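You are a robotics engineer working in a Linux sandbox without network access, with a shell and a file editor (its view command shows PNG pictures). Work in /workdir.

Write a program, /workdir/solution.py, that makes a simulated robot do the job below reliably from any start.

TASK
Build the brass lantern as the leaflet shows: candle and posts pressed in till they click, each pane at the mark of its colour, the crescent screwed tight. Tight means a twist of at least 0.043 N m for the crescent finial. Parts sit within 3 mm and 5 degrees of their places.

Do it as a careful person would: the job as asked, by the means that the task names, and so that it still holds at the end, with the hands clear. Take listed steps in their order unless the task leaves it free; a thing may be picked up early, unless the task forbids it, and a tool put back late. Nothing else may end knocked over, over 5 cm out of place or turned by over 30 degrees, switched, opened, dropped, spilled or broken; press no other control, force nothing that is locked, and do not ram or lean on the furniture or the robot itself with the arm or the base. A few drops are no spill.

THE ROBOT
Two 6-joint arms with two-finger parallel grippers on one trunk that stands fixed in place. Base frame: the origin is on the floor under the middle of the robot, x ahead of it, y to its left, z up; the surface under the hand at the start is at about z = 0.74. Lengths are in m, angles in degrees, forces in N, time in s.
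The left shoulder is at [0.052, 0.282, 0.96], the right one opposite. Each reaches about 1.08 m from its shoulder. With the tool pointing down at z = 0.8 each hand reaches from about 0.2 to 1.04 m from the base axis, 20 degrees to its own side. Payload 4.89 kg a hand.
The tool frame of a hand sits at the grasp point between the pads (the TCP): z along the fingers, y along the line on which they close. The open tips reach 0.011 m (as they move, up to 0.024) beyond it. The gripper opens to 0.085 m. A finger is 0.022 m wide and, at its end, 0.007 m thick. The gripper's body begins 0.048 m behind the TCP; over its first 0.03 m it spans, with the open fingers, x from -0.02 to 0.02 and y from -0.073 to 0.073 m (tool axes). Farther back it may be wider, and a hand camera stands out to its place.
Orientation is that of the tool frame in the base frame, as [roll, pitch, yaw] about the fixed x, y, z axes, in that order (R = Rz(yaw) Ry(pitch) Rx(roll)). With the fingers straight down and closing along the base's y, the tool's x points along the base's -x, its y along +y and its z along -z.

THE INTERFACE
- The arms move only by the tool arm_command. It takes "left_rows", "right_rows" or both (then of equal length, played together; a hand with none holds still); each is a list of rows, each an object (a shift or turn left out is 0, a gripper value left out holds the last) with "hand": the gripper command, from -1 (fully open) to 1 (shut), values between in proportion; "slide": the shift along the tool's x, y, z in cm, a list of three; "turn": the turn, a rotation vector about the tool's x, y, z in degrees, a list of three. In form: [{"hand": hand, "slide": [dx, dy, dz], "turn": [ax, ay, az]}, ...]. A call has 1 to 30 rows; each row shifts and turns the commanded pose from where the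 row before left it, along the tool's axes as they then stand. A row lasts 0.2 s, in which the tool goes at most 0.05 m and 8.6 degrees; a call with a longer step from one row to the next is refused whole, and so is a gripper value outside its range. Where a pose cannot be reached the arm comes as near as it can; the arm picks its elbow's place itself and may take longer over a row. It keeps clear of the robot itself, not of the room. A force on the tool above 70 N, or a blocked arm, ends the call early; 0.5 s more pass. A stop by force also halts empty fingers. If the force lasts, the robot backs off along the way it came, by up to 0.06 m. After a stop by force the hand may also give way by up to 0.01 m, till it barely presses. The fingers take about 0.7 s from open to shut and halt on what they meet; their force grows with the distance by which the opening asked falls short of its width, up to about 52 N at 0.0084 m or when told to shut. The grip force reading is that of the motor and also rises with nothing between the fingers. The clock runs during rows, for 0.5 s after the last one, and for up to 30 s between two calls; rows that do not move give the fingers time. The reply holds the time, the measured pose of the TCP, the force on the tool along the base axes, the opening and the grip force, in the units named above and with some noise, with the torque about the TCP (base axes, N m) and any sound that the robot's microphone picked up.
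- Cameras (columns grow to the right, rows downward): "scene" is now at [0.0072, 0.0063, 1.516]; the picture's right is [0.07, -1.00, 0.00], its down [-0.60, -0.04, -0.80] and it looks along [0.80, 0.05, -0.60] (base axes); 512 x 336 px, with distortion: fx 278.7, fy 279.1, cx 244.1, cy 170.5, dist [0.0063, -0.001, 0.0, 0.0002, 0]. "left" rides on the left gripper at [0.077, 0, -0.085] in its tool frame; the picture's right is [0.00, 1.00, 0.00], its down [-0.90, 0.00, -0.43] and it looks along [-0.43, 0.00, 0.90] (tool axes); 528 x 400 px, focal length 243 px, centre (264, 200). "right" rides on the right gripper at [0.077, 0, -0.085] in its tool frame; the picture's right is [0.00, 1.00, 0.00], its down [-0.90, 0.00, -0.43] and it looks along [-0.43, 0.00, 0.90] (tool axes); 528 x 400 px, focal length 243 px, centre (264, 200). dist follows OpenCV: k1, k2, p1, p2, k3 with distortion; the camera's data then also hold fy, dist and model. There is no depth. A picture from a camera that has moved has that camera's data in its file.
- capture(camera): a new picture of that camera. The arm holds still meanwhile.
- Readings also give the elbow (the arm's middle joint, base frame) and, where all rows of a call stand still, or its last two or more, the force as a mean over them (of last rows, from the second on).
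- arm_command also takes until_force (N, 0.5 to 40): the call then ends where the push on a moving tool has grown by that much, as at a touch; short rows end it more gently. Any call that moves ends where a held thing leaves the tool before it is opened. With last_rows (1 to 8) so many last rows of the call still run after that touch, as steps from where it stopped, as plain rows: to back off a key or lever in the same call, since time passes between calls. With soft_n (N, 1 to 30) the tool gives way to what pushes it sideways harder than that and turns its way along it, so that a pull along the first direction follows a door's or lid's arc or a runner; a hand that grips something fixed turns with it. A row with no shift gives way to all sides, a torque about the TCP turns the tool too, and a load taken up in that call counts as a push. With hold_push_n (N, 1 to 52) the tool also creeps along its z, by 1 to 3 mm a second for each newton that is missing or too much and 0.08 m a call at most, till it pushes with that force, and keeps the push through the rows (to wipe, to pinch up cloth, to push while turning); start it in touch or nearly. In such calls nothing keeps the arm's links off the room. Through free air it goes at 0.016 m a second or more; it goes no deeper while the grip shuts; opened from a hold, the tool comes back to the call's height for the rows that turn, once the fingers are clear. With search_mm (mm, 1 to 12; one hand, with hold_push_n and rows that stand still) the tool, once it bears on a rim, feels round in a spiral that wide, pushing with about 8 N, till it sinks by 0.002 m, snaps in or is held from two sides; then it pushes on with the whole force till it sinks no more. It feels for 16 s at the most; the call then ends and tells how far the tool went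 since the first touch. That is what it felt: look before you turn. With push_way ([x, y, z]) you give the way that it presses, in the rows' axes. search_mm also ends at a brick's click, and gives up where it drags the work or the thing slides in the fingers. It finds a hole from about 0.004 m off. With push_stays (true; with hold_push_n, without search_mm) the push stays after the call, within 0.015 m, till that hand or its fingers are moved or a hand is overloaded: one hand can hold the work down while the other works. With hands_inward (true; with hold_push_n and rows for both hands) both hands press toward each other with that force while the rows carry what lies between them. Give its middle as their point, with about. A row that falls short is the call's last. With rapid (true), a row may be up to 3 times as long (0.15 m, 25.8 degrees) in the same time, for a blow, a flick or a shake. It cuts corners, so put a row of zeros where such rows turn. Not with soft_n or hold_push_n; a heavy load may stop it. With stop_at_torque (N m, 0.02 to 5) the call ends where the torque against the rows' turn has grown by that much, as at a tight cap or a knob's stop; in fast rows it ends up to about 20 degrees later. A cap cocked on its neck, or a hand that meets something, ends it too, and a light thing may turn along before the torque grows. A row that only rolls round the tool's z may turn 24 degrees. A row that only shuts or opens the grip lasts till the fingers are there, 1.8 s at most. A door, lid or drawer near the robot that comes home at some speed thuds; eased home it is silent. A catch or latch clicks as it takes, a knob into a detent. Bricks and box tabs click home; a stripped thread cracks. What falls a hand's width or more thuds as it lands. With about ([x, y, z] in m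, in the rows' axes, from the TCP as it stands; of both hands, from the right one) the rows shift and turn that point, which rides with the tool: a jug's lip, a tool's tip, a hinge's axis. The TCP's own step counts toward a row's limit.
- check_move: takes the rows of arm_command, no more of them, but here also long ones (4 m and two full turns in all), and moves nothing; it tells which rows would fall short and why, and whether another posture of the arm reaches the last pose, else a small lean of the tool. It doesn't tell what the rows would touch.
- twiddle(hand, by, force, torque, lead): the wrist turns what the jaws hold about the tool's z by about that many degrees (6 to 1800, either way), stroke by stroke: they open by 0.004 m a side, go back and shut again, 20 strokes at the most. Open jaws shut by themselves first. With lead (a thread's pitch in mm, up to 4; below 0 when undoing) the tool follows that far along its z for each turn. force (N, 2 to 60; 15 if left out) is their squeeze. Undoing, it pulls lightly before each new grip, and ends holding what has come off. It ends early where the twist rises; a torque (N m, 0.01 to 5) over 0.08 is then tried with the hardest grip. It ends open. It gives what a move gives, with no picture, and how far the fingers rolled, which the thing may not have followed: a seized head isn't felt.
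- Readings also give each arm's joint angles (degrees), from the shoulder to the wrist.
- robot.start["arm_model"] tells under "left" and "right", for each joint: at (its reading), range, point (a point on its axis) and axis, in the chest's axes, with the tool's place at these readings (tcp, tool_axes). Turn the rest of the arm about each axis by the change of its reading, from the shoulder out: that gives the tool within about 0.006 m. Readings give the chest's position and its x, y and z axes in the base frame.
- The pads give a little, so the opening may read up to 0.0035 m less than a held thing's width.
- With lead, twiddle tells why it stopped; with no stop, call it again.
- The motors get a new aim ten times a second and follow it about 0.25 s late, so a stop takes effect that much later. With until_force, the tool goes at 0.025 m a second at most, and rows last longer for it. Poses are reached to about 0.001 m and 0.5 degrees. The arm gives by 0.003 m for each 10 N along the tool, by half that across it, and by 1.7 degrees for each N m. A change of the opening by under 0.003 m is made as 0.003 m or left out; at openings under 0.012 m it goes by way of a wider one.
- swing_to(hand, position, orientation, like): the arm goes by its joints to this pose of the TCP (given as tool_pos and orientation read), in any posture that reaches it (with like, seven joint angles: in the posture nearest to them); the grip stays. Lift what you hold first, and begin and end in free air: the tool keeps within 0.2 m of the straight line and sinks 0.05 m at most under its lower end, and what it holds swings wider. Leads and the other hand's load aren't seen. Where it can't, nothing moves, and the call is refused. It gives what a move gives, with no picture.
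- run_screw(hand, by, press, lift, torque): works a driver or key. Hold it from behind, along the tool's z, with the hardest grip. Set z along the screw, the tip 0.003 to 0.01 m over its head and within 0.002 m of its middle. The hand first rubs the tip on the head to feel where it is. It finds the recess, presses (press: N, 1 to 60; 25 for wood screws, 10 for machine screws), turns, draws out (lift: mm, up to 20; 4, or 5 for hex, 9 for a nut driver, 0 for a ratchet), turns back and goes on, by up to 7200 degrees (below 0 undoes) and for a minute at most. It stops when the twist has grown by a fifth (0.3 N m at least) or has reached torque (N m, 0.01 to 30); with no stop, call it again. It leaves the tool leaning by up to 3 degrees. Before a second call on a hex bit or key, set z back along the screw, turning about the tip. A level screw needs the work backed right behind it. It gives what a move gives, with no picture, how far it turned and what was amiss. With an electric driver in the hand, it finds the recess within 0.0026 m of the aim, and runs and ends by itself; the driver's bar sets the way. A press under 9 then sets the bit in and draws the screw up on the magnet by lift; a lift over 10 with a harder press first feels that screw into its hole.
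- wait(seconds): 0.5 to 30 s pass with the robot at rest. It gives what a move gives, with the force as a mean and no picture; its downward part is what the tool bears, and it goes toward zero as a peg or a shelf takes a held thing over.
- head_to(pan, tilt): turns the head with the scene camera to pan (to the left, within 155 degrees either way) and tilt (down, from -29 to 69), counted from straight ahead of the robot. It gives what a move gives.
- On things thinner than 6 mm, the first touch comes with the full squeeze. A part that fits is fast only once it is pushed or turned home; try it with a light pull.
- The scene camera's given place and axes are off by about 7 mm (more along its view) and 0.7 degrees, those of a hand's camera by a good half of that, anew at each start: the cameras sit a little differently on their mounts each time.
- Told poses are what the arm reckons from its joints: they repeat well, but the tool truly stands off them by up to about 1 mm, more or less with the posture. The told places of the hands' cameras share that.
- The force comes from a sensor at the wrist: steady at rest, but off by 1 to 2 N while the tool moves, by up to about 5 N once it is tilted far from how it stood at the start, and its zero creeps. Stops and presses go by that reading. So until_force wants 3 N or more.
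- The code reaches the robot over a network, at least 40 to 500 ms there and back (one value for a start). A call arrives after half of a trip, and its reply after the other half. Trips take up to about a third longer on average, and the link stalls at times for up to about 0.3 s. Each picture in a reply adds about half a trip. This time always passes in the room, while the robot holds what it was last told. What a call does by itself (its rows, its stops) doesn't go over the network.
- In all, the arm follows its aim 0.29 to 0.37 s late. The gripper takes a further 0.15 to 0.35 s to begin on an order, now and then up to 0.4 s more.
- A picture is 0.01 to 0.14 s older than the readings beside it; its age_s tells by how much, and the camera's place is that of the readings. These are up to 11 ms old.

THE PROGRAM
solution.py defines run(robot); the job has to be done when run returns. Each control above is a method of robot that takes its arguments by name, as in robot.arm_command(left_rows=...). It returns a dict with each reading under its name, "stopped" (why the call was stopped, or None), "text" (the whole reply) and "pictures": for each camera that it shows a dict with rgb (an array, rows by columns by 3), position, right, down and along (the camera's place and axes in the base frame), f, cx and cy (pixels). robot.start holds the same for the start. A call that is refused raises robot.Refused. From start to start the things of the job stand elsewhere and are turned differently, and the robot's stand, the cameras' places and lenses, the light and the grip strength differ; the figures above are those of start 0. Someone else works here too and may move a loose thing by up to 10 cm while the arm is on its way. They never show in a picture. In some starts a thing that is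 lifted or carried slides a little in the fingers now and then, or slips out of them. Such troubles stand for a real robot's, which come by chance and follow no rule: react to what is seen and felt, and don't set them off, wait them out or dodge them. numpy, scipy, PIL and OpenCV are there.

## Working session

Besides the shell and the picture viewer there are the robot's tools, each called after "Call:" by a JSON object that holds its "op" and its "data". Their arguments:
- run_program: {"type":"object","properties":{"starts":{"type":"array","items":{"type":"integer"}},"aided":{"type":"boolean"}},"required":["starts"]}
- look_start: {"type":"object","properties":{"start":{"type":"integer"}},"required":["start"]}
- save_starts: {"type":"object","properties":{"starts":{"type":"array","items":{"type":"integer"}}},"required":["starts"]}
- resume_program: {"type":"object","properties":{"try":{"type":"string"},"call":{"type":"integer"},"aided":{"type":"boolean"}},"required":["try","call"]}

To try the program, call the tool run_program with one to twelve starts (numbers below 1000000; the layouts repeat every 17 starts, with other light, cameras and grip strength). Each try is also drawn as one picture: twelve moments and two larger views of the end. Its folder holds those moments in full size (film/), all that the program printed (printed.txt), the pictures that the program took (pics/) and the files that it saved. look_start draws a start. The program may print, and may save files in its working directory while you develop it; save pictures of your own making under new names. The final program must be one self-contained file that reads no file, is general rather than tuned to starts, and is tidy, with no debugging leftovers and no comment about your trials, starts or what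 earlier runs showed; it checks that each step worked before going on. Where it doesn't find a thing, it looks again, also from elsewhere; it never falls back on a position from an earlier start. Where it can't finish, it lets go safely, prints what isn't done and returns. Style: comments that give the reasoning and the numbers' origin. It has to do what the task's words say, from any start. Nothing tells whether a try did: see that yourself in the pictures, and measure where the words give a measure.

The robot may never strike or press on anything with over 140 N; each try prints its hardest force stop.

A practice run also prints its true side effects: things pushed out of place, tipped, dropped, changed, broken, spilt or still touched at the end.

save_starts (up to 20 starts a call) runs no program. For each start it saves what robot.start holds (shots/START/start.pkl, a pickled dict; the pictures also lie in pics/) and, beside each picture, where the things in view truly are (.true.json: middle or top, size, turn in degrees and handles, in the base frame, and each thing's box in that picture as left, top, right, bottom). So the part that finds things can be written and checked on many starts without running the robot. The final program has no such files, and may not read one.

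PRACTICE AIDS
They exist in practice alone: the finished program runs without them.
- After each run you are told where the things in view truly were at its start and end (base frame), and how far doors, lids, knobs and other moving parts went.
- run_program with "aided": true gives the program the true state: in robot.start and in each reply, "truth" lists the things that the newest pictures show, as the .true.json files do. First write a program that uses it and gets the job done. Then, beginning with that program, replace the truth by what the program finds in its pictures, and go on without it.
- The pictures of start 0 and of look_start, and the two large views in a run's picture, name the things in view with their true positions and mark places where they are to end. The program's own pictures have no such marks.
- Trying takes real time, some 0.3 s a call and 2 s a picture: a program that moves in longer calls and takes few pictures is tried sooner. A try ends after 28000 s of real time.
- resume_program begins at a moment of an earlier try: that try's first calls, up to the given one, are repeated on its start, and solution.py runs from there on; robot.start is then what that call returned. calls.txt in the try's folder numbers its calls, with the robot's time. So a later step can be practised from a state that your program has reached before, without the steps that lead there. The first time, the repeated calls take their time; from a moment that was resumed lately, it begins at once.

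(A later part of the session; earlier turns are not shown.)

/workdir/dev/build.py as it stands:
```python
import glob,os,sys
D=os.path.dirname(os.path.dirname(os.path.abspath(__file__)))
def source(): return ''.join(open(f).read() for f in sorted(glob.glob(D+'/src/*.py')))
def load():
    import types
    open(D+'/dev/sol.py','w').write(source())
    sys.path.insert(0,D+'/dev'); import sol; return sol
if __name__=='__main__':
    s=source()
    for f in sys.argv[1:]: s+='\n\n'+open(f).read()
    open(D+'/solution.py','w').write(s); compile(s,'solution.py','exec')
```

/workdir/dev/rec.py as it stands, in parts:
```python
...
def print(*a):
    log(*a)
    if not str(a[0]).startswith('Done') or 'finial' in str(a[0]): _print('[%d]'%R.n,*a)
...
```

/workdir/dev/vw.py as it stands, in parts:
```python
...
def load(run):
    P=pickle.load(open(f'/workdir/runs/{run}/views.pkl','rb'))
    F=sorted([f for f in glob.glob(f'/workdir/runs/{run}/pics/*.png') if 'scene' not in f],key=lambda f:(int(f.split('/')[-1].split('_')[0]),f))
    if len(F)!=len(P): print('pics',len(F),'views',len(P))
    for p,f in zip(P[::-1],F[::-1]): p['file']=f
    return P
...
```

Call:
{"op": "run_program", "data": {"starts": [178,179,180,181,182,183,184,185], "aided": true}}

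```text
start 178: the program ran to its end; ended at 2517 s after 1205 calls; force stops 0; side effects: ln block tipped; ln block on the floor; ln post5 on the floor; picture: runs/050_start178/film.png
truly, at the start (base frame, m): lantern base middle [0.882, -0.037, 0.754], turned 102.0 degrees; red pane middle [0.782, -0.187, 0.798], turned -98.0 degrees; green pane middle [0.828, -0.324, 0.798], turned -98.0 degrees; blue pane middle [0.773, -0.251, 0.798], turned -98.0 degrees; red pane middle [0.837, -0.26, 0.798], turned -98.0 degrees; green pane middle [0.765, -0.316, 0.798], turned -98.0 degrees; blue pane middle [0.845, -0.195, 0.798], turned -98.0 degrees; lantern crown middle [1.019, 0.245, 0.747], turned -62.0 degrees; lantern dome middle [0.983, -0.313, 0.781], turned 118.0 degrees; battery candle middle [0.77, 0.147, 0.758], turned -74.0 degrees; lantern post middle [0.744, 0.339, 0.806], turned -57.0 degrees; lantern post middle [0.774, 0.293, 0.806], turned -57.0 degrees; lantern post middle [0.804, 0.247, 0.806], turned -57.0 degrees; lantern post middle [0.791, 0.369, 0.806], turned -57.0 degrees; lantern post middle [0.821, 0.323, 0.806], turned -57.0 degrees; lantern post middle [0.851, 0.278, 0.806], turned -57.0 degrees
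truly, at the end (base frame, m): lantern base middle [0.765, -0.003, 0.754], turned 102.0 degrees; red pane middle [0.731, 0.035, 0.802], turned -138.0 degrees; green pane middle [0.715, -0.012, 0.802], turned 102.0 degrees; blue pane middle [0.781, 0.045, 0.802], turned -18.0 degrees; blue pane middle [0.749, -0.053, 0.802], turned -18.0 degrees; lantern crown middle [0.764, -0.002, 0.855], turned -79.0 degrees; lantern dome middle [0.764, -0.002, 0.896], turned 99.0 degrees; battery candle middle [0.765, -0.003, 0.784], turned 103.0 degrees; lantern post middle [0.776, -0.059, 0.811], turned -39.0 degrees; lantern post middle [0.721, -0.041, 0.811], turned -79.0 degrees; lantern post middle [0.71, 0.016, 0.811], turned -52.0 degrees; lantern post middle [0.808, 0.036, 0.811], turned -50.0 degrees; crescent finial middle [0.764, -0.002, 0.952], turned 156.0 degrees; grooved block middle [0.805, -0.255, 0.753], turned -98.0 degrees
[158] Trying again: the post slipped out of the left hand.
[214] Trying again: the post slipped out of the left hand.
[352] Trying again: the post slipped out of the left hand.
[353] ODD {'heard': 'thud'}
[355] ODD {'heard': 'thud, thud'}
[397] Trying again: no hand can grip the post.
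[515] Trying again: no hand can grip the post.
[515] Trying again: no hand can grip the post.
[515] Trying again: no hand can grip the post.
[515] Trying again: no hand can grip the post.
[515] Trying again: no hand can grip the post.
[515] Trying again: no hand can grip the post.
[515] Trying again: no hand can grip the post.
[515] Trying again: no hand can grip the post.
[515] Trying again: no hand can grip the post.
[515] Trying again: no hand can grip the post.
[515] Trying again: no hand can grip the post.
[515] FAILED post no hand can grip the post
[553] Trying again: the pane slipped out of the right hand.
[604] Trying again: the pane slipped out of the right hand.
[677] Trying again: the pane slipped out of the right hand.
[696] Trying again: the pane slipped out of the right hand.
[768] Trying again: the pane slipped out of the right hand.
[841] Trying again: the pane slipped out of the right hand.
[862] Trying again: the pane slipped out of the right hand.
[895] Trying again: the pane had to be moved to where it can be gripped well.
[968] Trying again: the crown slipped out of the left hand.
[983] Trying again: the grip missed the crown.
[1075] ODD {'heard': 'thud'}
[1075] Trying again: the finial slipped out of the left hand.
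[1203] Done: finial.

start 179: the program ran to its end; ended at 2520 s after 1165 calls; force stops 0; side effects: none; picture: runs/050_start179/film.png
truly, at the start (base frame, m): lantern base middle [0.855, -0.048, 0.754], turned -83.0 degrees; red pane middle [0.86, -0.206, 0.798], turned -115.0 degrees; green pane middle [0.864, -0.351, 0.798], turned -115.0 degrees; blue pane middle [0.833, -0.265, 0.798], turned -115.0 degrees; red pane middle [0.891, -0.292, 0.798], turned -115.0 degrees; green pane middle [0.806, -0.325, 0.798], turned -115.0 degrees; blue pane middle [0.918, -0.233, 0.798], turned -115.0 degrees; lantern crown middle [1.026, 0.109, 0.747], turned -93.0 degrees; lantern dome middle [1.019, -0.072, 0.781], turned -23.0 degrees; battery candle middle [0.754, 0.094, 0.758], turned 50.0 degrees; lantern post middle [0.853, 0.342, 0.806], turned -85.0 degrees; lantern post middle [0.858, 0.287, 0.806], turned -85.0 degrees; lantern post middle [0.863, 0.233, 0.806], turned -85.0 degrees; lantern post middle [0.909, 0.347, 0.806], turned -85.0 degrees; lantern post middle [0.914, 0.292, 0.806], turned -85.0 degrees; lantern post middle [0.919, 0.238, 0.806], turned -85.0 degrees
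truly, at the end (base frame, m): lantern base middle [0.702, -0.066, 0.754], turned -83.0 degrees; red pane middle [0.671, -0.026, 0.802], turned 37.0 degrees; blue pane middle [0.722, -0.02, 0.802], turned 157.0 degrees; green pane middle [0.652, -0.073, 0.802], turned -83.0 degrees; blue pane middle [0.682, -0.112, 0.802], turned 157.0 degrees; lantern crown middle [0.701, -0.066, 0.855], turned -83.0 degrees; lantern dome middle [0.701, -0.066, 0.896], turned -25.0 degrees; battery candle middle [0.702, -0.066, 0.784], turned 99.0 degrees; lantern post middle [0.655, -0.101, 0.811], turned -28.0 degrees; lantern post middle [0.709, -0.124, 0.811], turned -157.0 degrees; lantern post middle [0.648, -0.043, 0.811], turned -85.0 degrees; lantern post middle [0.755, -0.089, 0.811], turned -81.0 degrees; lantern post middle [0.695, -0.008, 0.811], turned -84.0 degrees; lantern post middle [0.748, -0.031, 0.811], turned -113.0 degrees; crescent finial middle [0.701, -0.066, 0.952], turned -24.0 degrees; grooved block middle [0.862, -0.279, 0.753], turned -115.0 degrees
[75] Trying again: the candle slipped out of the right hand.
[151] Trying again: the post slipped out of the left hand.
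[170] Trying again: the post slipped out of the left hand.
[245] Trying again: the post slipped out of the left hand.
[283] Trying again: the post slipped out of the right hand.
[491] Trying again: the pane slipped out of the right hand.
[542] Trying again: the pane slipped out of the right hand.
[590] Trying again: the pane met something on the way to its place.
[598] Trying again: the pane can't be put in as it is held.
[655] Trying again: the pane slipped out of the right hand.
[678] Trying again: the pane had to be drawn into the open.
[745] ODD {'heard': 'thud'}
[746] Trying again: the pane slipped out of the right hand.
[814] Trying again: the pane slipped out of the right hand.
[856] ODD {'heard': 'thud'}
[856] Trying again: the pane slipped out of the left hand.
[895] ODD {'heard': 'thud'}
[895] Trying again: the pane slipped out of the right hand.
[1163] Done: finial.

start 180: the program ran to its end; ended at 1650 s after 790 calls; force stops 0; side effects: none; picture: runs/050_start180/film.png
truly, at the start (base frame, m): lantern base middle [0.844, -0.032, 0.754], turned 177.0 degrees; red pane middle [0.862, -0.18, 0.798], turned -89.0 degrees; green pane middle [0.929, -0.309, 0.798], turned -89.0 degrees; blue pane middle [0.863, -0.245, 0.798], turned -89.0 degrees; red pane middle [0.927, -0.244, 0.798], turned -89.0 degrees; green pane middle [0.865, -0.31, 0.798], turned -89.0 degrees; blue pane middle [0.926, -0.179, 0.798], turned -89.0 degrees; lantern crown middle [1.009, 0.162, 0.747], turned -78.0 degrees; lantern dome middle [1.027, -0.048, 0.781], turned -63.0 degrees; battery candle middle [0.873, 0.121, 0.758], turned 109.0 degrees; lantern post middle [0.814, 0.361, 0.806], turned -90.0 degrees; lantern post middle [0.815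, 0.306, 0.806], turned -90.0 degrees; lantern post middle [0.815, 0.251, 0.806], turned -90.0 degrees; lantern post middle [0.87, 0.362, 0.806], turned -90.0 degrees; lantern post middle [0.871, 0.307, 0.806], turned -90.0 degrees; lantern post middle [0.871, 0.252, 0.806], turned -90.0 degrees
truly, at the end (base frame, m): lantern base middle [0.702, -0.107, 0.754], turned 172.0 degrees; red pane middle [0.655, -0.126, 0.802], turned -68.0 degrees; green pane middle [0.694, -0.156, 0.802], turned -8.0 degrees; blue pane middle [0.662, -0.077, 0.802], turned -128.0 degrees; green pane middle [0.708, -0.059, 0.802], turned -8.0 degrees; lantern crown middle [0.702, -0.107, 0.855], turned -129.0 degrees; lantern dome middle [0.702, -0.107, 0.896], turned -71.0 degrees; battery candle middle [0.702, -0.107, 0.784], turned 79.0 degrees; lantern post middle [0.666, -0.153, 0.811], turned 173.0 degrees; lantern post middle [0.724, -0.161, 0.811], turned -157.0 degrees; lantern post middle [0.644, -0.099, 0.811], turned -127.0 degrees; lantern post middle [0.679, -0.053, 0.811], turned -127.0 degrees; lantern post middle [0.737, -0.061, 0.811], turned -128.0 degrees; crescent finial middle [0.702, -0.107, 0.952], turned -40.0 degrees; drilled block middle [0.843, 0.306, 0.752], turned -90.0 degrees; grooved block middle [0.895, -0.245, 0.753], turned -89.0 degrees
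[350] Trying again: the pane slipped out of the right hand.
[399] Trying again: the pane slipped out of the right hand.
[418] Trying again: the grip missed the pane.
[459] Trying again: the pane had to be moved to where it can be gripped well.
[615] Trying again: the crown slipped out of the left hand.
[788] Done: finial.

start 181: the program ran to its end; ended at 2321 s after 969 calls; force stops 0; side effects: none; picture: runs/050_start181/film.png
truly, at the start (base frame, m): lantern base middle [0.769, 0.04, 0.754], turned -56.0 degrees; red pane middle [0.825, -0.126, 0.798], turned -87.0 degrees; green pane middle [0.896, -0.252, 0.798], turned -87.0 degrees; blue pane middle [0.829, -0.191, 0.798], turned -87.0 degrees; red pane middle [0.893, -0.187, 0.798], turned -87.0 degrees; green pane middle [0.832, -0.256, 0.798], turned -87.0 degrees; blue pane middle [0.889, -0.123, 0.798], turned -87.0 degrees; lantern crown middle [0.997, 0.251, 0.747], turned -89.0 degrees; lantern dome middle [1.012, -0.125, 0.781], turned 151.0 degrees; battery candle middle [0.865, 0.242, 0.758], turned 94.0 degrees; lantern post middle [0.837, 0.451, 0.806], turned -99.0 degrees; lantern post middle [0.828, 0.396, 0.806], turned -99.0 degrees; lantern post middle [0.819, 0.342, 0.806], turned -99.0 degrees; lantern post middle [0.892, 0.442, 0.806], turned -99.0 degrees; lantern post middle [0.883, 0.387, 0.806], turned -99.0 degrees; lantern post middle [0.875, 0.333, 0.806], turned -99.0 degrees
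truly, at the end (base frame, m): lantern base middle [0.723, 0.08, 0.754], turned -57.0 degrees; red pane middle [0.678, 0.104, 0.802], turned -117.0 degrees; green pane middle [0.683, 0.053, 0.802], turned -57.0 degrees; blue pane middle [0.726, 0.03, 0.802], turned -176.0 degrees; lantern crown middle [0.724, 0.08, 0.855], turned -177.0 degrees; lantern dome middle [0.724, 0.08, 0.896], turned -179.0 degrees; lantern post middle [0.665, 0.077, 0.811], turned -87.0 degrees; lantern post middle [0.755, 0.032, 0.811], turned 170.0 degrees; lantern post middle [0.697, 0.029, 0.811], turned -117.0 degrees; lantern post middle [0.691, 0.129, 0.811], turned -120.0 degrees; crescent finial middle [0.724, 0.08, 0.952], turned 120.0 degrees; drilled block middle [0.849, 0.402, 0.752], turned -94.0 degrees; grooved block middle [0.861, -0.189, 0.753], turned -87.0 degrees
[164] Trying again: the post slipped out of the left hand.
[337] Trying again: the post slipped out of the left hand.
[419] Trying again: the pane slipped out of the right hand.
[444] Trying again: the pane slipped out of the left hand.
[465] Trying again: the pane isn't where it was.
[537] Trying again: the pane slipped out of the right hand.
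[665] Trying again: the pane slipped out of the right hand.
[765] Trying again: the dome slipped out of the right hand.
[814] Trying again: the finial slipped out of the right hand.
[838] Trying again: the finial slipped out of the right hand.
[967] Done: finial.

start 182: the program ran to its end; ended at 1844 s after 892 calls; force stops 0; side effects: none; picture: runs/050_start182/film.png
truly, at the start (base frame, m): lantern base middle [0.885, -0.02, 0.754], turned -90.0 degrees; red pane middle [0.846, -0.174, 0.798], turned -109.0 degrees; green pane middle [0.865, -0.318, 0.798], turned -109.0 degrees; blue pane middle [0.825, -0.236, 0.798], turned -109.0 degrees; red pane middle [0.886, -0.256, 0.798], turned -109.0 degrees; green pane middle [0.804, -0.297, 0.798], turned -109.0 degrees; blue pane middle [0.907, -0.195, 0.798], turned -109.0 degrees; lantern crown middle [1.013, 0.113, 0.747], turned -93.0 degrees; lantern dome middle [1.027, -0.194, 0.781], turned 3.0 degrees; battery candle middle [0.756, 0.118, 0.758], turned -16.0 degrees; lantern post middle [0.907, 0.364, 0.806], turned -100.0 degrees; lantern post middle [0.898, 0.31, 0.806], turned -100.0 degrees; lantern post middle [0.888, 0.256, 0.806], turned -100.0 degrees; lantern post middle [0.962, 0.354, 0.806], turned -100.0 degrees; lantern post middle [0.953, 0.3, 0.806], turned -100.0 degrees; lantern post middle [0.943, 0.246, 0.806], turned -100.0 degrees
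truly, at the end (base frame, m): lantern base middle [0.638, -0.129, 0.754], turned -91.0 degrees; red pane middle [0.614, -0.085, 0.802], turned 29.0 degrees; blue pane middle [0.614, -0.171, 0.802], turned 149.0 degrees; red pane middle [0.664, -0.172, 0.802], turned -150.0 degrees; green pane middle [0.587, -0.129, 0.802], turned -90.0 degrees; lantern crown middle [0.638, -0.129, 0.855], turned -92.0 degrees; lantern dome middle [0.638, -0.129, 0.896], turned -34.0 degrees; lantern post middle [0.589, -0.099, 0.811], turned -150.0 degrees; lantern post middle [0.638, -0.187, 0.811], turned 48.0 degrees; lantern post middle [0.588, -0.157, 0.811], turned -91.0 degrees; lantern post middle [0.639, -0.071, 0.811], turned -152.0 degrees; lantern post middle [0.688, -0.158, 0.811], turned -121.0 degrees; crescent finial middle [0.638, -0.129, 0.952], turned -64.0 degrees; grooved block middle [0.857, -0.247, 0.753], turned -109.0 degrees
[158] Trying again: the post slipped out of the left hand.
[298] Trying again: the post slipped out of the left hand.
[347] Trying again: the post slipped out of the left hand.
[367] Trying again: the post had to be drawn into the open.
[440] Trying again: the pane slipped out of the right hand.
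[587] Trying again: the pane slipped out of the right hand.
[636] Trying again: the pane slipped out of the right hand.
[734] Trying again: the dome slipped out of the right hand.
[890] Done: finial.

start 183: the program ran to its end; ended at 2019 s after 966 calls; force stops 0; side effects: none; picture: runs/050_start183/film.png
truly, at the start (base frame, m): lantern base middle [0.857, 0.011, 0.754], turned -86.0 degrees; red pane middle [0.794, -0.228, 0.798], turned -77.0 degrees; green pane middle [0.885, -0.34, 0.798], turned -77.0 degrees; blue pane middle [0.808, -0.291, 0.798], turned -77.0 degrees; red pane middle [0.871, -0.277, 0.798], turned -77.0 degrees; green pane middle [0.823, -0.355, 0.798], turned -77.0 degrees; blue pane middle [0.857, -0.214, 0.798], turned -77.0 degrees; lantern crown middle [0.989, 0.194, 0.747], turned -81.0 degrees; lantern dome middle [0.994, -0.138, 0.781], turned 94.0 degrees; battery candle middle [0.692, 0.068, 0.758], turned 28.0 degrees; lantern post middle [0.79, 0.374, 0.806], turned -98.0 degrees; lantern post middle [0.782, 0.32, 0.806], turned -98.0 degrees; lantern post middle [0.774, 0.265, 0.806], turned -98.0 degrees; lantern post middle [0.846, 0.366, 0.806], turned -98.0 degrees; lantern post middle [0.838, 0.312, 0.806], turned -98.0 degrees; lantern post middle [0.83, 0.257, 0.806], turned -98.0 degrees
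truly, at the end (base frame, m): lantern base middle [0.722, 0.017, 0.754], turned -86.0 degrees; red pane middle [0.694, 0.058, 0.802], turned 34.0 degrees; red pane middle [0.75, -0.025, 0.802], turned -147.0 degrees; green pane middle [0.672, 0.013, 0.802], turned -86.0 degrees; blue pane middle [0.7, -0.028, 0.802], turned -26.0 degrees; lantern crown middle [0.722, 0.017, 0.855], turned -87.0 degrees; lantern dome middle [0.722, 0.017, 0.896], turned 91.0 degrees; battery candle middle [0.722, 0.017, 0.784], turned 107.0 degrees; lantern post middle [0.774, -0.009, 0.811], turned -117.0 degrees; lantern post middle [0.674, -0.015, 0.811], turned 110.0 degrees; lantern post middle [0.726, -0.041, 0.811], turned -85.0 degrees; lantern post middle [0.719, 0.075, 0.811], turned -82.0 degrees; lantern post middle [0.67, 0.043, 0.811], turned -20.0 degrees; crescent finial middle [0.722, 0.017, 0.952], turned -59.0 degrees; drilled block middle [0.804, 0.314, 0.752], turned -100.0 degrees; grooved block middle [0.84, -0.284, 0.753], turned -77.0 degrees
[201] Trying again: the post slipped out of the left hand.
[277] Trying again: the post slipped out of the left hand.
[326] Trying again: the post slipped out of the left hand.
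[401] Trying again: the post slipped out of the left hand.
[490] Trying again: the pane slipped out of the right hand.
[513] Trying again: the pane had to be drawn into the open.
[663] Trying again: the pane slipped out of the right hand.
[767] Trying again: the crown slipped out of the left hand.
[815] Trying again: the dome slipped out of the right hand.
[964] Done: finial.

start 184: the program ran to its end; ended at 2025 s after 948 calls; force stops 0; side effects: none; picture: runs/050_start184/film.png
truly, at the start (base frame, m): lantern base middle [0.863, -0.06, 0.754], turned -94.0 degrees; red pane middle [0.719, -0.314, 0.798], turned -73.0 degrees; green pane middle [0.819, -0.419, 0.798], turned -73.0 degrees; blue pane middle [0.739, -0.376, 0.798], turned -73.0 degrees; red pane middle [0.8, -0.357, 0.798], turned -73.0 degrees; green pane middle [0.758, -0.438, 0.798], turned -73.0 degrees; blue pane middle [0.78, -0.295, 0.798], turned -73.0 degrees; lantern crown middle [0.998, 0.132, 0.747], turned -98.0 degrees; lantern dome middle [1.01, -0.309, 0.781], turned 148.0 degrees; battery candle middle [0.736, 0.021, 0.758], turned -174.0 degrees; lantern post middle [0.828, 0.277, 0.806], turned -118.0 degrees; lantern post middle [0.802, 0.229, 0.806], turned -118.0 degrees; lantern post middle [0.776, 0.18, 0.806], turned -118.0 degrees; lantern post middle [0.878, 0.251, 0.806], turned -118.0 degrees; lantern post middle [0.852, 0.202, 0.806], turned -118.0 degrees; lantern post middle [0.826, 0.154, 0.806], turned -118.0 degrees
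truly, at the end (base frame, m): lantern base middle [0.702, -0.108, 0.754], turned -94.0 degrees; red pane middle [0.68, -0.063, 0.802], turned -154.0 degrees; green pane middle [0.652, -0.103, 0.802], turned -94.0 degrees; blue pane middle [0.674, -0.15, 0.802], turned -35.0 degrees; lantern crown middle [0.702, -0.108, 0.855], turned -95.0 degrees; lantern dome middle [0.702, -0.108, 0.896], turned 143.0 degrees; battery candle middle [0.702, -0.108, 0.784], turned 115.0 degrees; lantern post middle [0.654, -0.075, 0.811], turned -123.0 degrees; lantern post middle [0.65, -0.133, 0.811], turned -82.0 degrees; lantern post middle [0.697, -0.166, 0.811], turned -167.0 degrees; lantern post middle [0.706, -0.05, 0.811], turned -165.0 degrees; crescent finial middle [0.702, -0.108, 0.952], turned -68.0 degrees; grooved block middle [0.769, -0.367, 0.753], turned -73.0 degrees; drilled block middle [0.829, 0.216, 0.752], turned -118.0 degrees
[152] Trying again: the post slipped out of the left hand.
[209] Trying again: the post slipped out of the left hand.
[234] Trying again: the post slipped out of the left hand.
[449] Trying again: the pane slipped out of the right hand.
[555] Trying again: the pane slipped out of the right hand.
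[630] Trying again: the pane slipped out of the right hand.
[669] Trying again: the pane slipped out of the left hand.
[729] Trying again: the pane didn't go in.
[946] Done: finial.

start 185: the program ran to its end; ended at 2644 s after 1087 calls; force stops 0; side effects: none; picture: runs/050_start185/film.png
truly, at the start (base frame, m): lantern base middle [0.752, -0.037, 0.754], turned 85.0 degrees; red pane middle [0.706, -0.225, 0.798], turned -58.0 degrees; green pane middle [0.828, -0.302, 0.798], turned -58.0 degrees; blue pane middle [0.74, -0.281, 0.798], turned -58.0 degrees; red pane middle [0.794, -0.247, 0.798], turned -58.0 degrees; green pane middle [0.774, -0.336, 0.798], turned -58.0 degrees; blue pane middle [0.76, -0.192, 0.798], turned -58.0 degrees; lantern crown middle [0.956, 0.071, 0.747], turned 174.0 degrees; lantern dome middle [0.938, -0.264, 0.781], turned -99.0 degrees; battery candle middle [0.716, 0.123, 0.758], turned 101.0 degrees; lantern post middle [0.763, 0.35, 0.806], turned -120.0 degrees; lantern post middle [0.736, 0.302, 0.806], turned -120.0 degrees; lantern post middle [0.709, 0.254, 0.806], turned -120.0 degrees; lantern post middle [0.812, 0.322, 0.806], turned -120.0 degrees; lantern post middle [0.785, 0.274, 0.806], turned -120.0 degrees; lantern post middle [0.757, 0.226, 0.806], turned -120.0 degrees
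truly, at the end (base frame, m): lantern base middle [0.701, -0.024, 0.754], turned 85.0 degrees; red pane middle [0.68, 0.021, 0.802], turned -155.0 degrees; red pane middle [0.722, -0.07, 0.802], turned 25.0 degrees; green pane middle [0.651, -0.02, 0.802], turned -95.0 degrees; blue pane middle [0.673, -0.065, 0.802], turned 145.0 degrees; lantern crown middle [0.701, -0.024, 0.855], turned 144.0 degrees; lantern dome middle [0.701, -0.024, 0.896], turned -98.0 degrees; lantern post middle [0.654, 0.009, 0.811], turned -146.0 degrees; lantern post middle [0.649, -0.049, 0.811], turned 6.0 degrees; lantern post middle [0.696, -0.082, 0.811], turned -156.0 degrees; lantern post middle [0.707, 0.033, 0.811], turned -124.0 degrees; lantern post middle [0.749, -0.058, 0.811], turned -148.0 degrees; crescent finial middle [0.701, -0.024, 0.952], turned -63.0 degrees; drilled block middle [0.76, 0.288, 0.752], turned -120.0 degrees; grooved block middle [0.767, -0.264, 0.753], turned -59.0 degrees
[79] Trying again: the candle slipped out of the left hand.
[157] Trying again: the post slipped out of the left hand.
[212] Trying again: the post slipped out of the left hand.
[287] Trying again: the post slipped out of the left hand.
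[365] Trying again: the post slipped out of the left hand.
[438] Trying again: the post slipped out of the left hand.
[493] Trying again: the post slipped out of the left hand.
[606] Trying again: the pane slipped out of the right hand.
[728] Trying again: the pane didn't go in.
[838] Trying again: the crown slipped out of the left hand.
[887] ODD {'heard': 'thud'}
[888] Trying again: the dome slipped out of the right hand.
[954] Trying again: the finial can't be put in as it is held.
[1085] Done: finial.
```

```bash
cd /workdir && awk -F'[][ ]' '$2>=335 && $2<=400' runs/050_start178/log.txt | cut -c1-220; python - <<'E'
import pickle,numpy as np
C=pickle.load(open('/workdir/runs/050_start178/calls.pkl','rb'))
for c in C:
    if 341<=c['n']<=358:
        r=c['r']; k=c['k']; rows=list(k.values())[0]
        print(c['n'],list(k),len(rows),[x['hand'] for x in rows if 'hand' in x],r['left_tool_pos'],r['left_orientation'],r['left_width'],r['left_finger_force'],r['left_ft_force'],r.get('heard'),(r['stopped'] or '')[:80])
E
ls runs/050_start178/pics | awk -F_ '$1>=340 && $1<=375' | grep png | tr '\n' ' '
```

```text
[338 657s]  press (np.True_, True) start [0.2 0.1] (-0.1 0.9 1.3|1 0 4) (0.4 0.4 1.3|-0 1 8) (0.1 0.6 1.2|0 0 11) (0.7 0.7 1.1|-1 0 15) (0.2 0.4 0.2|-1 0 15) (0.1 0.4 0.2|1 -0 9)
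[343 664s]  check post [[('post', 88, 0.82), ('base', 995, 0.75)]] truth (array([-0.3, -0.1, -0. ]), 0)
[349 674s] DROP post at 3 of 8 in the lift
[352 680s] Trying again: the post slipped out of the left hand.
[353 682s] ODD {'heard': 'thud'}
[355 689s] ODD {'heard': 'thud, thud'}
[363 699s] search post NOT FOUND [(4, 0.46), (3, 1.0), (147, 0.0), (154, 0.0), (165, 0.0), (162, 0.0), (159, 0.0), (164, 0.0), (71, 0.09)]
[363 699s] choose post NOT FOUND [764.  -52.1 829.6] axis [-0.23, 0.87, 0.44] [(158, 0.02), (158, 0.02), (11, 0.52), (5, 0.21), (15, 0.43), (162, 0.03), (162, 0.03), (10, 0.58), (8, 0.14), (8, 0.45), (6, 0.12), (8, 0.25)
[371 713s] search post NOT FOUND [(122, 0.03), (238, 0.0), (212, 0.0), (220, 0.0), (282, 0.0), (262, 0.0), (249, 0.0), (145, 0.04)]
[371 713s] choose post NOT FOUND [ 761.2 -162.5  781.8] axis [-0.62, -0.11, 0.77] [(124, 0.02), (109, 0.22), (96, 0.33), (100, 0.29), (131, 0.02), (114, 0.26), (119, 0.24), (94, 0.31), (122, 0.27), (129, 0.3), (104, 0.3)
[397 756s] search post NOT FOUND [(140, 0.14), (147, 0.11), (134, 0.11), (128, 0.14), (104, 0.16), (144, 0.15), (203, 0.0), (178, 0.0), (208, 0.0), (201, 0.0), (188, 0.0), (188, 0.0), (92, 0.08)]
[397 756s] choose post  [ 775.3 -231.   764.2] axis [-0.13, -0.99, -0.05] [(106, 0.17), (190, 0.09), (184, 0.07), (32, 0.35), (187, 0.07), (231, 0.06), (103, 0.16), (211, 0.08), (195, 0.08), (64, 0.31), (191, 0.09), (231
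[397 756s] Trying again: no hand can grip the post.
341 ['left_rows'] 5 [] [0.8067, 0.0372, 0.898] [-179.4, 0.1, 129.8] 0.0292 0.1 [0.2, 0.0, 0.2] None 
344 ['left_rows'] 12 [] [0.8463, 0.2789, 0.9] [-179.9, 0.1, 152.8] 0.0292 0.0 [0.0, -0.6, 0.2] None 
346 ['left_rows'] 1 [] [0.8468, 0.2782, 0.8893] [-179.9, 0.1, 153.3] 0.0292 0.1 [0.2, -0.4, 0.2] None 
347 ['left_rows', 'until_force'] 8 [] [0.8465, 0.2784, 0.8496] [179.8, -0.2, 152.9] 0.0292 0.1 [-0.2, -0.2, 0.4] None 
348 ['left_rows', 'until_force'] 3 [] [0.8464, 0.2782, 0.8443] [179.8, -0.2, 152.9] 0.0292 0.1 [-0.1, -0.1, 0.3] None 
349 ['left_rows'] 1 [1.0] [0.8474, 0.2783, 0.8442] [-179.8, 0.0, 152.9] 0.0128 47.1 [0.1, -0.4, 0.2] None 
350 ['left_rows'] 8 [0.5105882352941178] [0.8467, 0.278, 0.8785] [179.9, 0.0, 152.9] 0.0213 0.0 [-0.2, -0.3, 0.2] None 
351 ['left_rows'] 3 [] [0.8468, 0.278, 0.9142] [179.9, 0.1, 152.9] 0.0213 0.1 [0.3, 0.1, -0.6] None 
352 ['left_rows'] 1 [1.0] [0.8468, 0.278, 0.9141] [179.9, 0.0, 152.9] 0.0 35.9 [0.6, 0.2, -0.2] None 
353 ['left_rows'] 10 [] [0.55, 0.3402, 1.0195] [-179.7, 0.0, 179.9] 0.0 35.4 [0.5, 0.0, 0.1] thud 
354 ['right_rows'] 16 [] [0.5505, 0.3399, 1.0195] [-179.7, -0.1, 179.9] 0.0 35.8 [0.5, 0.0, -0.4] None 
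355 ['left_rows'] 9 [] [0.793, 0.2411, 1.0094] [179.8, 0.4, -145.1] 0.0 35.7 [0.4, 0.1, 0.1] thud, thud 
356 ['left_rows'] 1 [-1.0] [0.7929, 0.2417, 1.0094] [179.8, 0.4, -144.8] 0.0852 0.1 [0.0, 0.0, -0.6] None 
358 ['left_rows'] 8 [] [0.7327, 0.3086, 0.9851] [-179.7, 15.0, 165.2] 0.0852 0.1 [0.5, 0.7, -0.2] None 
356_left.png 357_right.png 359_left.png 367_left.png 368_right.png 371_left.png 372_right.png 
```

```bash
cd /workdir/dev && export OMP_NUM_THREADS=1 OPENBLAS_NUM_THREADS=1 && python vw.py 050_start178 345 357 359 363 --raw -s 1 -k 2; ls ../runs/050_start178/film; python - <<'E'
import pickle,numpy as np
P=pickle.load(open('/workdir/runs/050_start178/views.pkl','rb'))
for p in P:
    if 343<=p['n']<=363: print(p['n'],[(t['name'],t['centre'],t.get('tilt')) for t in p['truth'] if 'block' in t['name'] or 'post' in t['name'] and t['centre'][1]>.1])
E
```

```text
345 left
357 left
359 left
363 left
00_0s.png
01_64s.png
02_132s.png
03_213s.png
04_350s.png
05_559s.png
06_877s.png
07_1086s.png
08_1338s.png
09_1658s.png
10_2153s.png
11_2517s.png
343 [('lantern post', [0.847, 0.278, 0.806], 0)]
345 [('lantern post', [0.847, 0.278, 0.806], 0)]
357 [('lantern post', [0.385, 0.572, 0.012], 97)]
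359 [('lantern post', [0.479, 0.468, 0.066], 0)]
361 [('lantern post', [0.536, 0.545, 0.077], 5)]
363 [('lantern post', [0.582, 0.59, 0.073], 8)]
```

View /workdir/view/a.png

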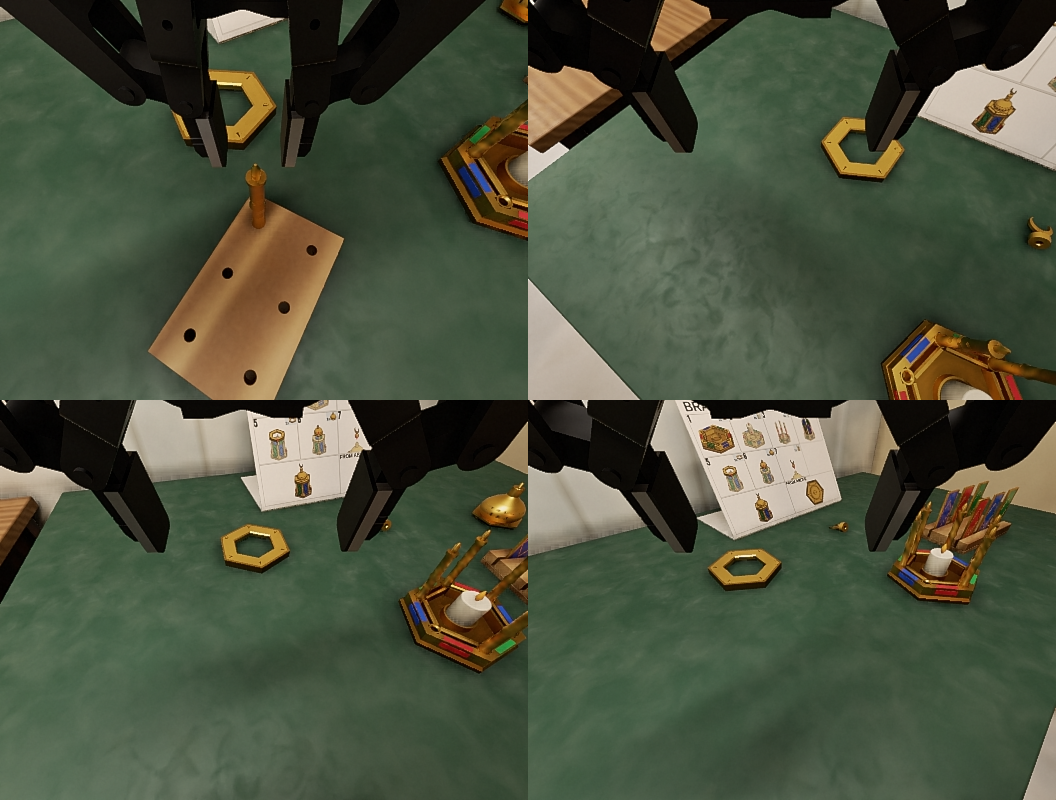

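```bash
cd /workdir && grep -H 'check pane' runs/050*/log.txt | grep -E ', 1[678][0-9]\)$' | cut -c6-140; grep -c 'DROP pane' runs/050*/log.txt | awk -F: '{s+=$2} END {print s}'; grep -c 'DROP' runs/050*/log.txt | awk -F: '{s+=$2} END {print s}'; for a in "179 540 600" "184 665 735" "185 700 745" "185 885 975"; do set -- $a; echo "== $1"; awk -F'[][ ]' -v a=$2 -v b=$3 '$2>=a && $2<=b' runs/050_start$1/log.txt | sed -E 's/\[\([0-9]+, [0-9.]+\).*\] truth/truth/; s/ ([0-9]+\/[0-9.]+ )+/ /' | cut -c1-230; done
```

```text
050_start178/log.txt:[667 1330s]  check pane [[('pane', 96, 0.63), ('base', 1057, 0.57)]] truth (array([-0.8,  0.2,  0.6]), 180)
050_start179/log.txt:[737 1507s]  check pane [[('pane', 43, 0.66), ('base', 788, 0.72)]] truth (array([-1.1,  0.5,  0.4]), 180)
050_start179/log.txt:[803 1670s]  check pane [[('pane', 22, 0.61), ('base', 836, 0.75)]] truth (array([0.7, 1.1, 0.2]), 180)
050_start179/log.txt:[957 2043s]  check pane [[('pane', 41, 0.44), ('base', 829, 0.52)]] truth (array([-1.5, -1.6,  0.1]), 180)
050_start185/log.txt:[669 1646s]  check pane [[('pane', 27, 0.56), ('base', 765, 0.54)]] truth (array([ 0.2, -0.6,  0. ]), 180)
26
60
== 179
[540 1060s] DROP pane at 8 of 33 (0.13 of 0.43 m) [ 804.4 -167.7  794.9]
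[542 1069s] Trying again: the pane slipped out of the right hand.
[552 1085s] search pane [ 755.5 -234.6  760.4] [(253, 0.73), (255, 0.74), (170, 0.16), (157, 0.13), (140, 0.06)]
[552 1085s] choose pane  [ 756.2 -234.7  760.4] axis [-0.61, -0.79, 0.0] truth (array([-1.2,  0.7, -0.4]), 90)
[560 1100s] choose pane  [ 755.6 -234.2  760.4] axis [-0.61, -0.79, 0.0] truth (array([-0.6,  0.2, -0.4]), 90)
[568 1114s] pick pane right tilt 0 w 4.3 [] F [-0.1  0.5 -0.7]
[574 1140s]  measure True rough [-15.1   0.4   4.5   0.1  23.   -1. ] base [0. 0. 0.] [] truth (array([ 1.4,  2.5, -2.9]), 48)
[578 1148s]  close pane True [(18.0, [-0.1, 2.0, -0.7]), (18.0, [-0.5, 2.3, -1.1]), (4.3, [1.2, 1.9, -1.2])]
[587 1172s]  measure True rough [ 13.1  -0.3   0.7  -0.3 -18.9  -0.1] base [-0.9  0.3 -0. ] [('base', 1230, 0.79)] truth (array([-0.8,  1.1,  0.3]), 22)
[590 1185s] Trying again: the pane met something on the way to its place.
[598 1202s] Trying again: the pane can't be put in as it is held.
== 184
[669 1432s] STOP stopped in row 12 (left hand): the held thing left the tool; the commanded pose is now the measured one
[669 1432s] Trying again: the pane slipped out of the left hand.
[679 1448s] search pane [642.8 190.3 742.3] [(360, 0.92), (363, 0.93), (268, 0.53), (269, 0.53), (0, 0.0), (0, 0.0), (0, 0.0), (4, 0.19), (17, 0.07), (10, 0.12)]
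[679 1448s] choose pane  [641.5 190.5 745.3] axis [0.53, 0.85, -0.0] truth (array([ 1.5, -0.5, -3.3]), 90)
[687 1463s] choose pane  [642.5 189.9 742.2] axis [0.53, 0.85, 0.0] truth (array([ 0.5,  0.1, -0.2]), 90)
[695 1480s] pick pane left tilt 0 w 41.0 [] F [ 0.1 -0.9 -0.2]
[701 1499s]  measure True rough [ 0.2  1.2  0.1  0.8 -0.1  0.4] base [ 0.  0. -0.] [] truth (array([ 0.1, -0.6, -0.5]), 48)
[705 1506s]  close pane True [(18.3, [0.2, -0.4, -1.0]), (18.3, [-0.1, -0.1, -0.9]), (4.3, [0.5, -0.7, -0.9])]
[713 1524s]  measure True rough [ 1.2 -0.2 -0.1 -0.2 -0.3 -0.1] base [-0.8  0.   0.1] [('base', 1276, 0.61)] truth (array([-1.3, -0.2, -0.3]), 0)
[717 1535s]  measure True fine [ 0.1 -0.1  0.6 -0.   0.1  0. ] base [ 0.1 -0.2  0.1] [('base', 1111, 0.53)] truth (array([-0.9, -0.5, -0.3]), 0)
[727 1550s]  press (False, False) start [-0.3 -0.4] (0.1 -0.2 16.2|-0 0 4) (-0.1 0.0 16.2|-1 0 7) (-0.0 0.1 16.2|-1 0 8) (-0.1 0.1 16.2|-1 0 7)
[729 1553s] Trying again: the pane didn't go in.
[733 1557s]  measure True rough [-0.3  0.1 -0.4  0.  -0.2 -0. ] base [-0.   0.3 -0. ] [('base', 1257, 0.61)] truth (array([-0.4, -0.8,  0.7]), 0)
== 185
[700 1734s]  check pane [[('pane', 32, 0.87), ('base', 795, 0.63)]] truth (array([-1.5, -0.3,  0.6]), 0)
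[707 1750s] pick pane right tilt 0 w 4.3 [] F [ 0.2 -0.6 -0.3]
[711 1766s]  measure True rough [-2.2  0.3 -0.3  0.3  0.9  0. ] base [-1.7  0.8 -0.4] [('base', 1329, 0.58)] truth (array([-0.1,  0.4,  0.3]), 1)
[715 1778s]  measure True fine [-0.7  0.   0.3  0.   0.2  0. ] base [ 0.2 -0.4  0. ] [('base', 1126, 0.53)] truth (array([-1.8, -0. ,  0.3]), 1)
[726 1800s]  press (False, False) start [0.5 0.4] (-0.2 0.5 16.1|1 -1 5) (-0.2 0.2 16.1|1 -1 7) (-0.1 0.5 16.0|0 -2 8) (0.0 0.3 16.0|0 -1 10) (-0.2 0.5 16.0|0 -2 5)
[728 1803s] Trying again: the pane didn't go in.
[732 1808s]  measure True rough [ 0.9 -0.1 -1.5 -0.1 -0.5  0.1] base [-0.3  0.5 -0.3] [('base', 1295, 0.57)] truth (array([-1. , -0.3,  1.6]), 1)
[736 1820s]  measure True fine [-1.   0.1  0.8  0.   0.2  0. ] base [-0.  -0.9  0.1] [('base', 1107, 0.54)] truth (array([-1.8,  0.4,  0.8]), 0)
== 185
[886 2158s] pick dome right tilt 0 w 20.8 [] F [ 0.6  0.1 -1.2]
[886 2158s] DROP dome at 8 of 12 (0.23 of 0.28 m) [853.9 -76.9 860.8]
[887 2163s] ODD {'heard': 'thud'}
[888 2165s] Trying again: the dome slipped out of the right hand.
[897 2180s] search dome [ 905.1 -136.2  781.5] [(288, 0.71), (287, 0.64), (282, 0.7), (290, 0.44), (64, 0.11)]
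[897 2180s] choose dome  [ 904.5 -136.   781.5] axis [0.0, -0.0, 1.0] truth (array([0.5, 0. , 0.5]), 0)
[905 2196s] search finial [967.8 -98.5 749. ] [(135, 0.8), (128, 0.21), (133, 0.8), (145, 0.38)]
[905 2196s] choose finial  [967.9 -98.5 749. ] axis [-0.8, 0.57, -0.21] truth None
[909 2204s] choose finial  [970.7 -98.1 749. ] axis [-0.79, 0.58, -0.21] truth None
[917 2221s] pick dome right tilt 0 w 20.8 [] F [ 0.9  0.2 -1.2]
[922 2235s]  measure True rough [ 0.5  0.1  0.8  0.5 -0.8 -0.5] base [ 0.3 -0.8 -0.2] [('base', 553, 0.7)] truth (array([ 0.6,  1.1, -1.3]), 1)
[926 2250s]  measure True fine [-0.1  0.4 -0.6 -0.   0.2 -0.1] base [-1.1  0.8  0.1] [('base', 496, 0.57)] truth (array([ 0.1,  1. , -1. ]), 1)
[935 2269s]  press (np.True_, False) start [ 0.2 -0.3] (0.2 -0.6 1.4|-0 -1 2) (0.2 -0.7 1.2|-0 -1 6) (0.1 -0.6 1.2|-0 -0 3)
[940 2276s]  check dome [[('dome', 31, 0.78), ('base', 487, 0.67)]] truth (array([0.1, 0.4, 0.4]), 0)
[940 2276s] Done: dome.
[940 2276s] cpu 339 mem 335
[948 2296s] pick finial right tilt 26 w 22.8 [] F [ 0.9 -1.2  0.1]
[954 2312s] Trying again: the finial can't be put in as it is held.
[972 2346s] choose finial  [ 934.7 -149.6  749. ] axis [-0.81, 0.54, -0.21] truth None
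```

```bash
cd /workdir && python dev/build.py && wc -l solution.py && awk 'length>120' solution.py | wc -l && grep -n -i -E "truth|dev/|debug|\bstart [0-9]|trial|open\(|np\.save|imwrite|pickle" solution.py | head -30; diff -r src dev/src_v15 && echo same
```

```text
2141 solution.py
0
1274:        group, trials = self.cell.group(thing), [(0, 0, thing.frame, None)]
1286:                trials.append((score * support ** 2, support, thing.frame, None))
1289:            trials.append((0.5 * support ** 2 * (support > SUPPORTED), support, thing.frame, thing.on))
1290:        _, support, frame, thing.on = max(trials, key=lambda trial: trial[0])
1417:        flip, trials = shift(*thing.shape.middle) @ turn("y", 180) @ shift(*-thing.shape.middle), []
1427:                trials.append((guess.merit * (1.06 if toppled_away() else 1), guess.support, thing.frame))
1428:            _, support, thing.frame = max(trials, key=lambda trial: trial[0])
1658:        expected, trials = arm.tool @ (arm.gripped if rough else arm.in_hand), []
1670:            odds = 1 if not trials else 0.97 if rise < -MM else 0.8
1671:            trials.append((odds * guess.merit, guess.points > 25 and guess.support < SUPPORTED - 0.1, thing.frame))
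1672:        _, belied, frame = max(trials, key=lambda trial: trial[0])
same
```

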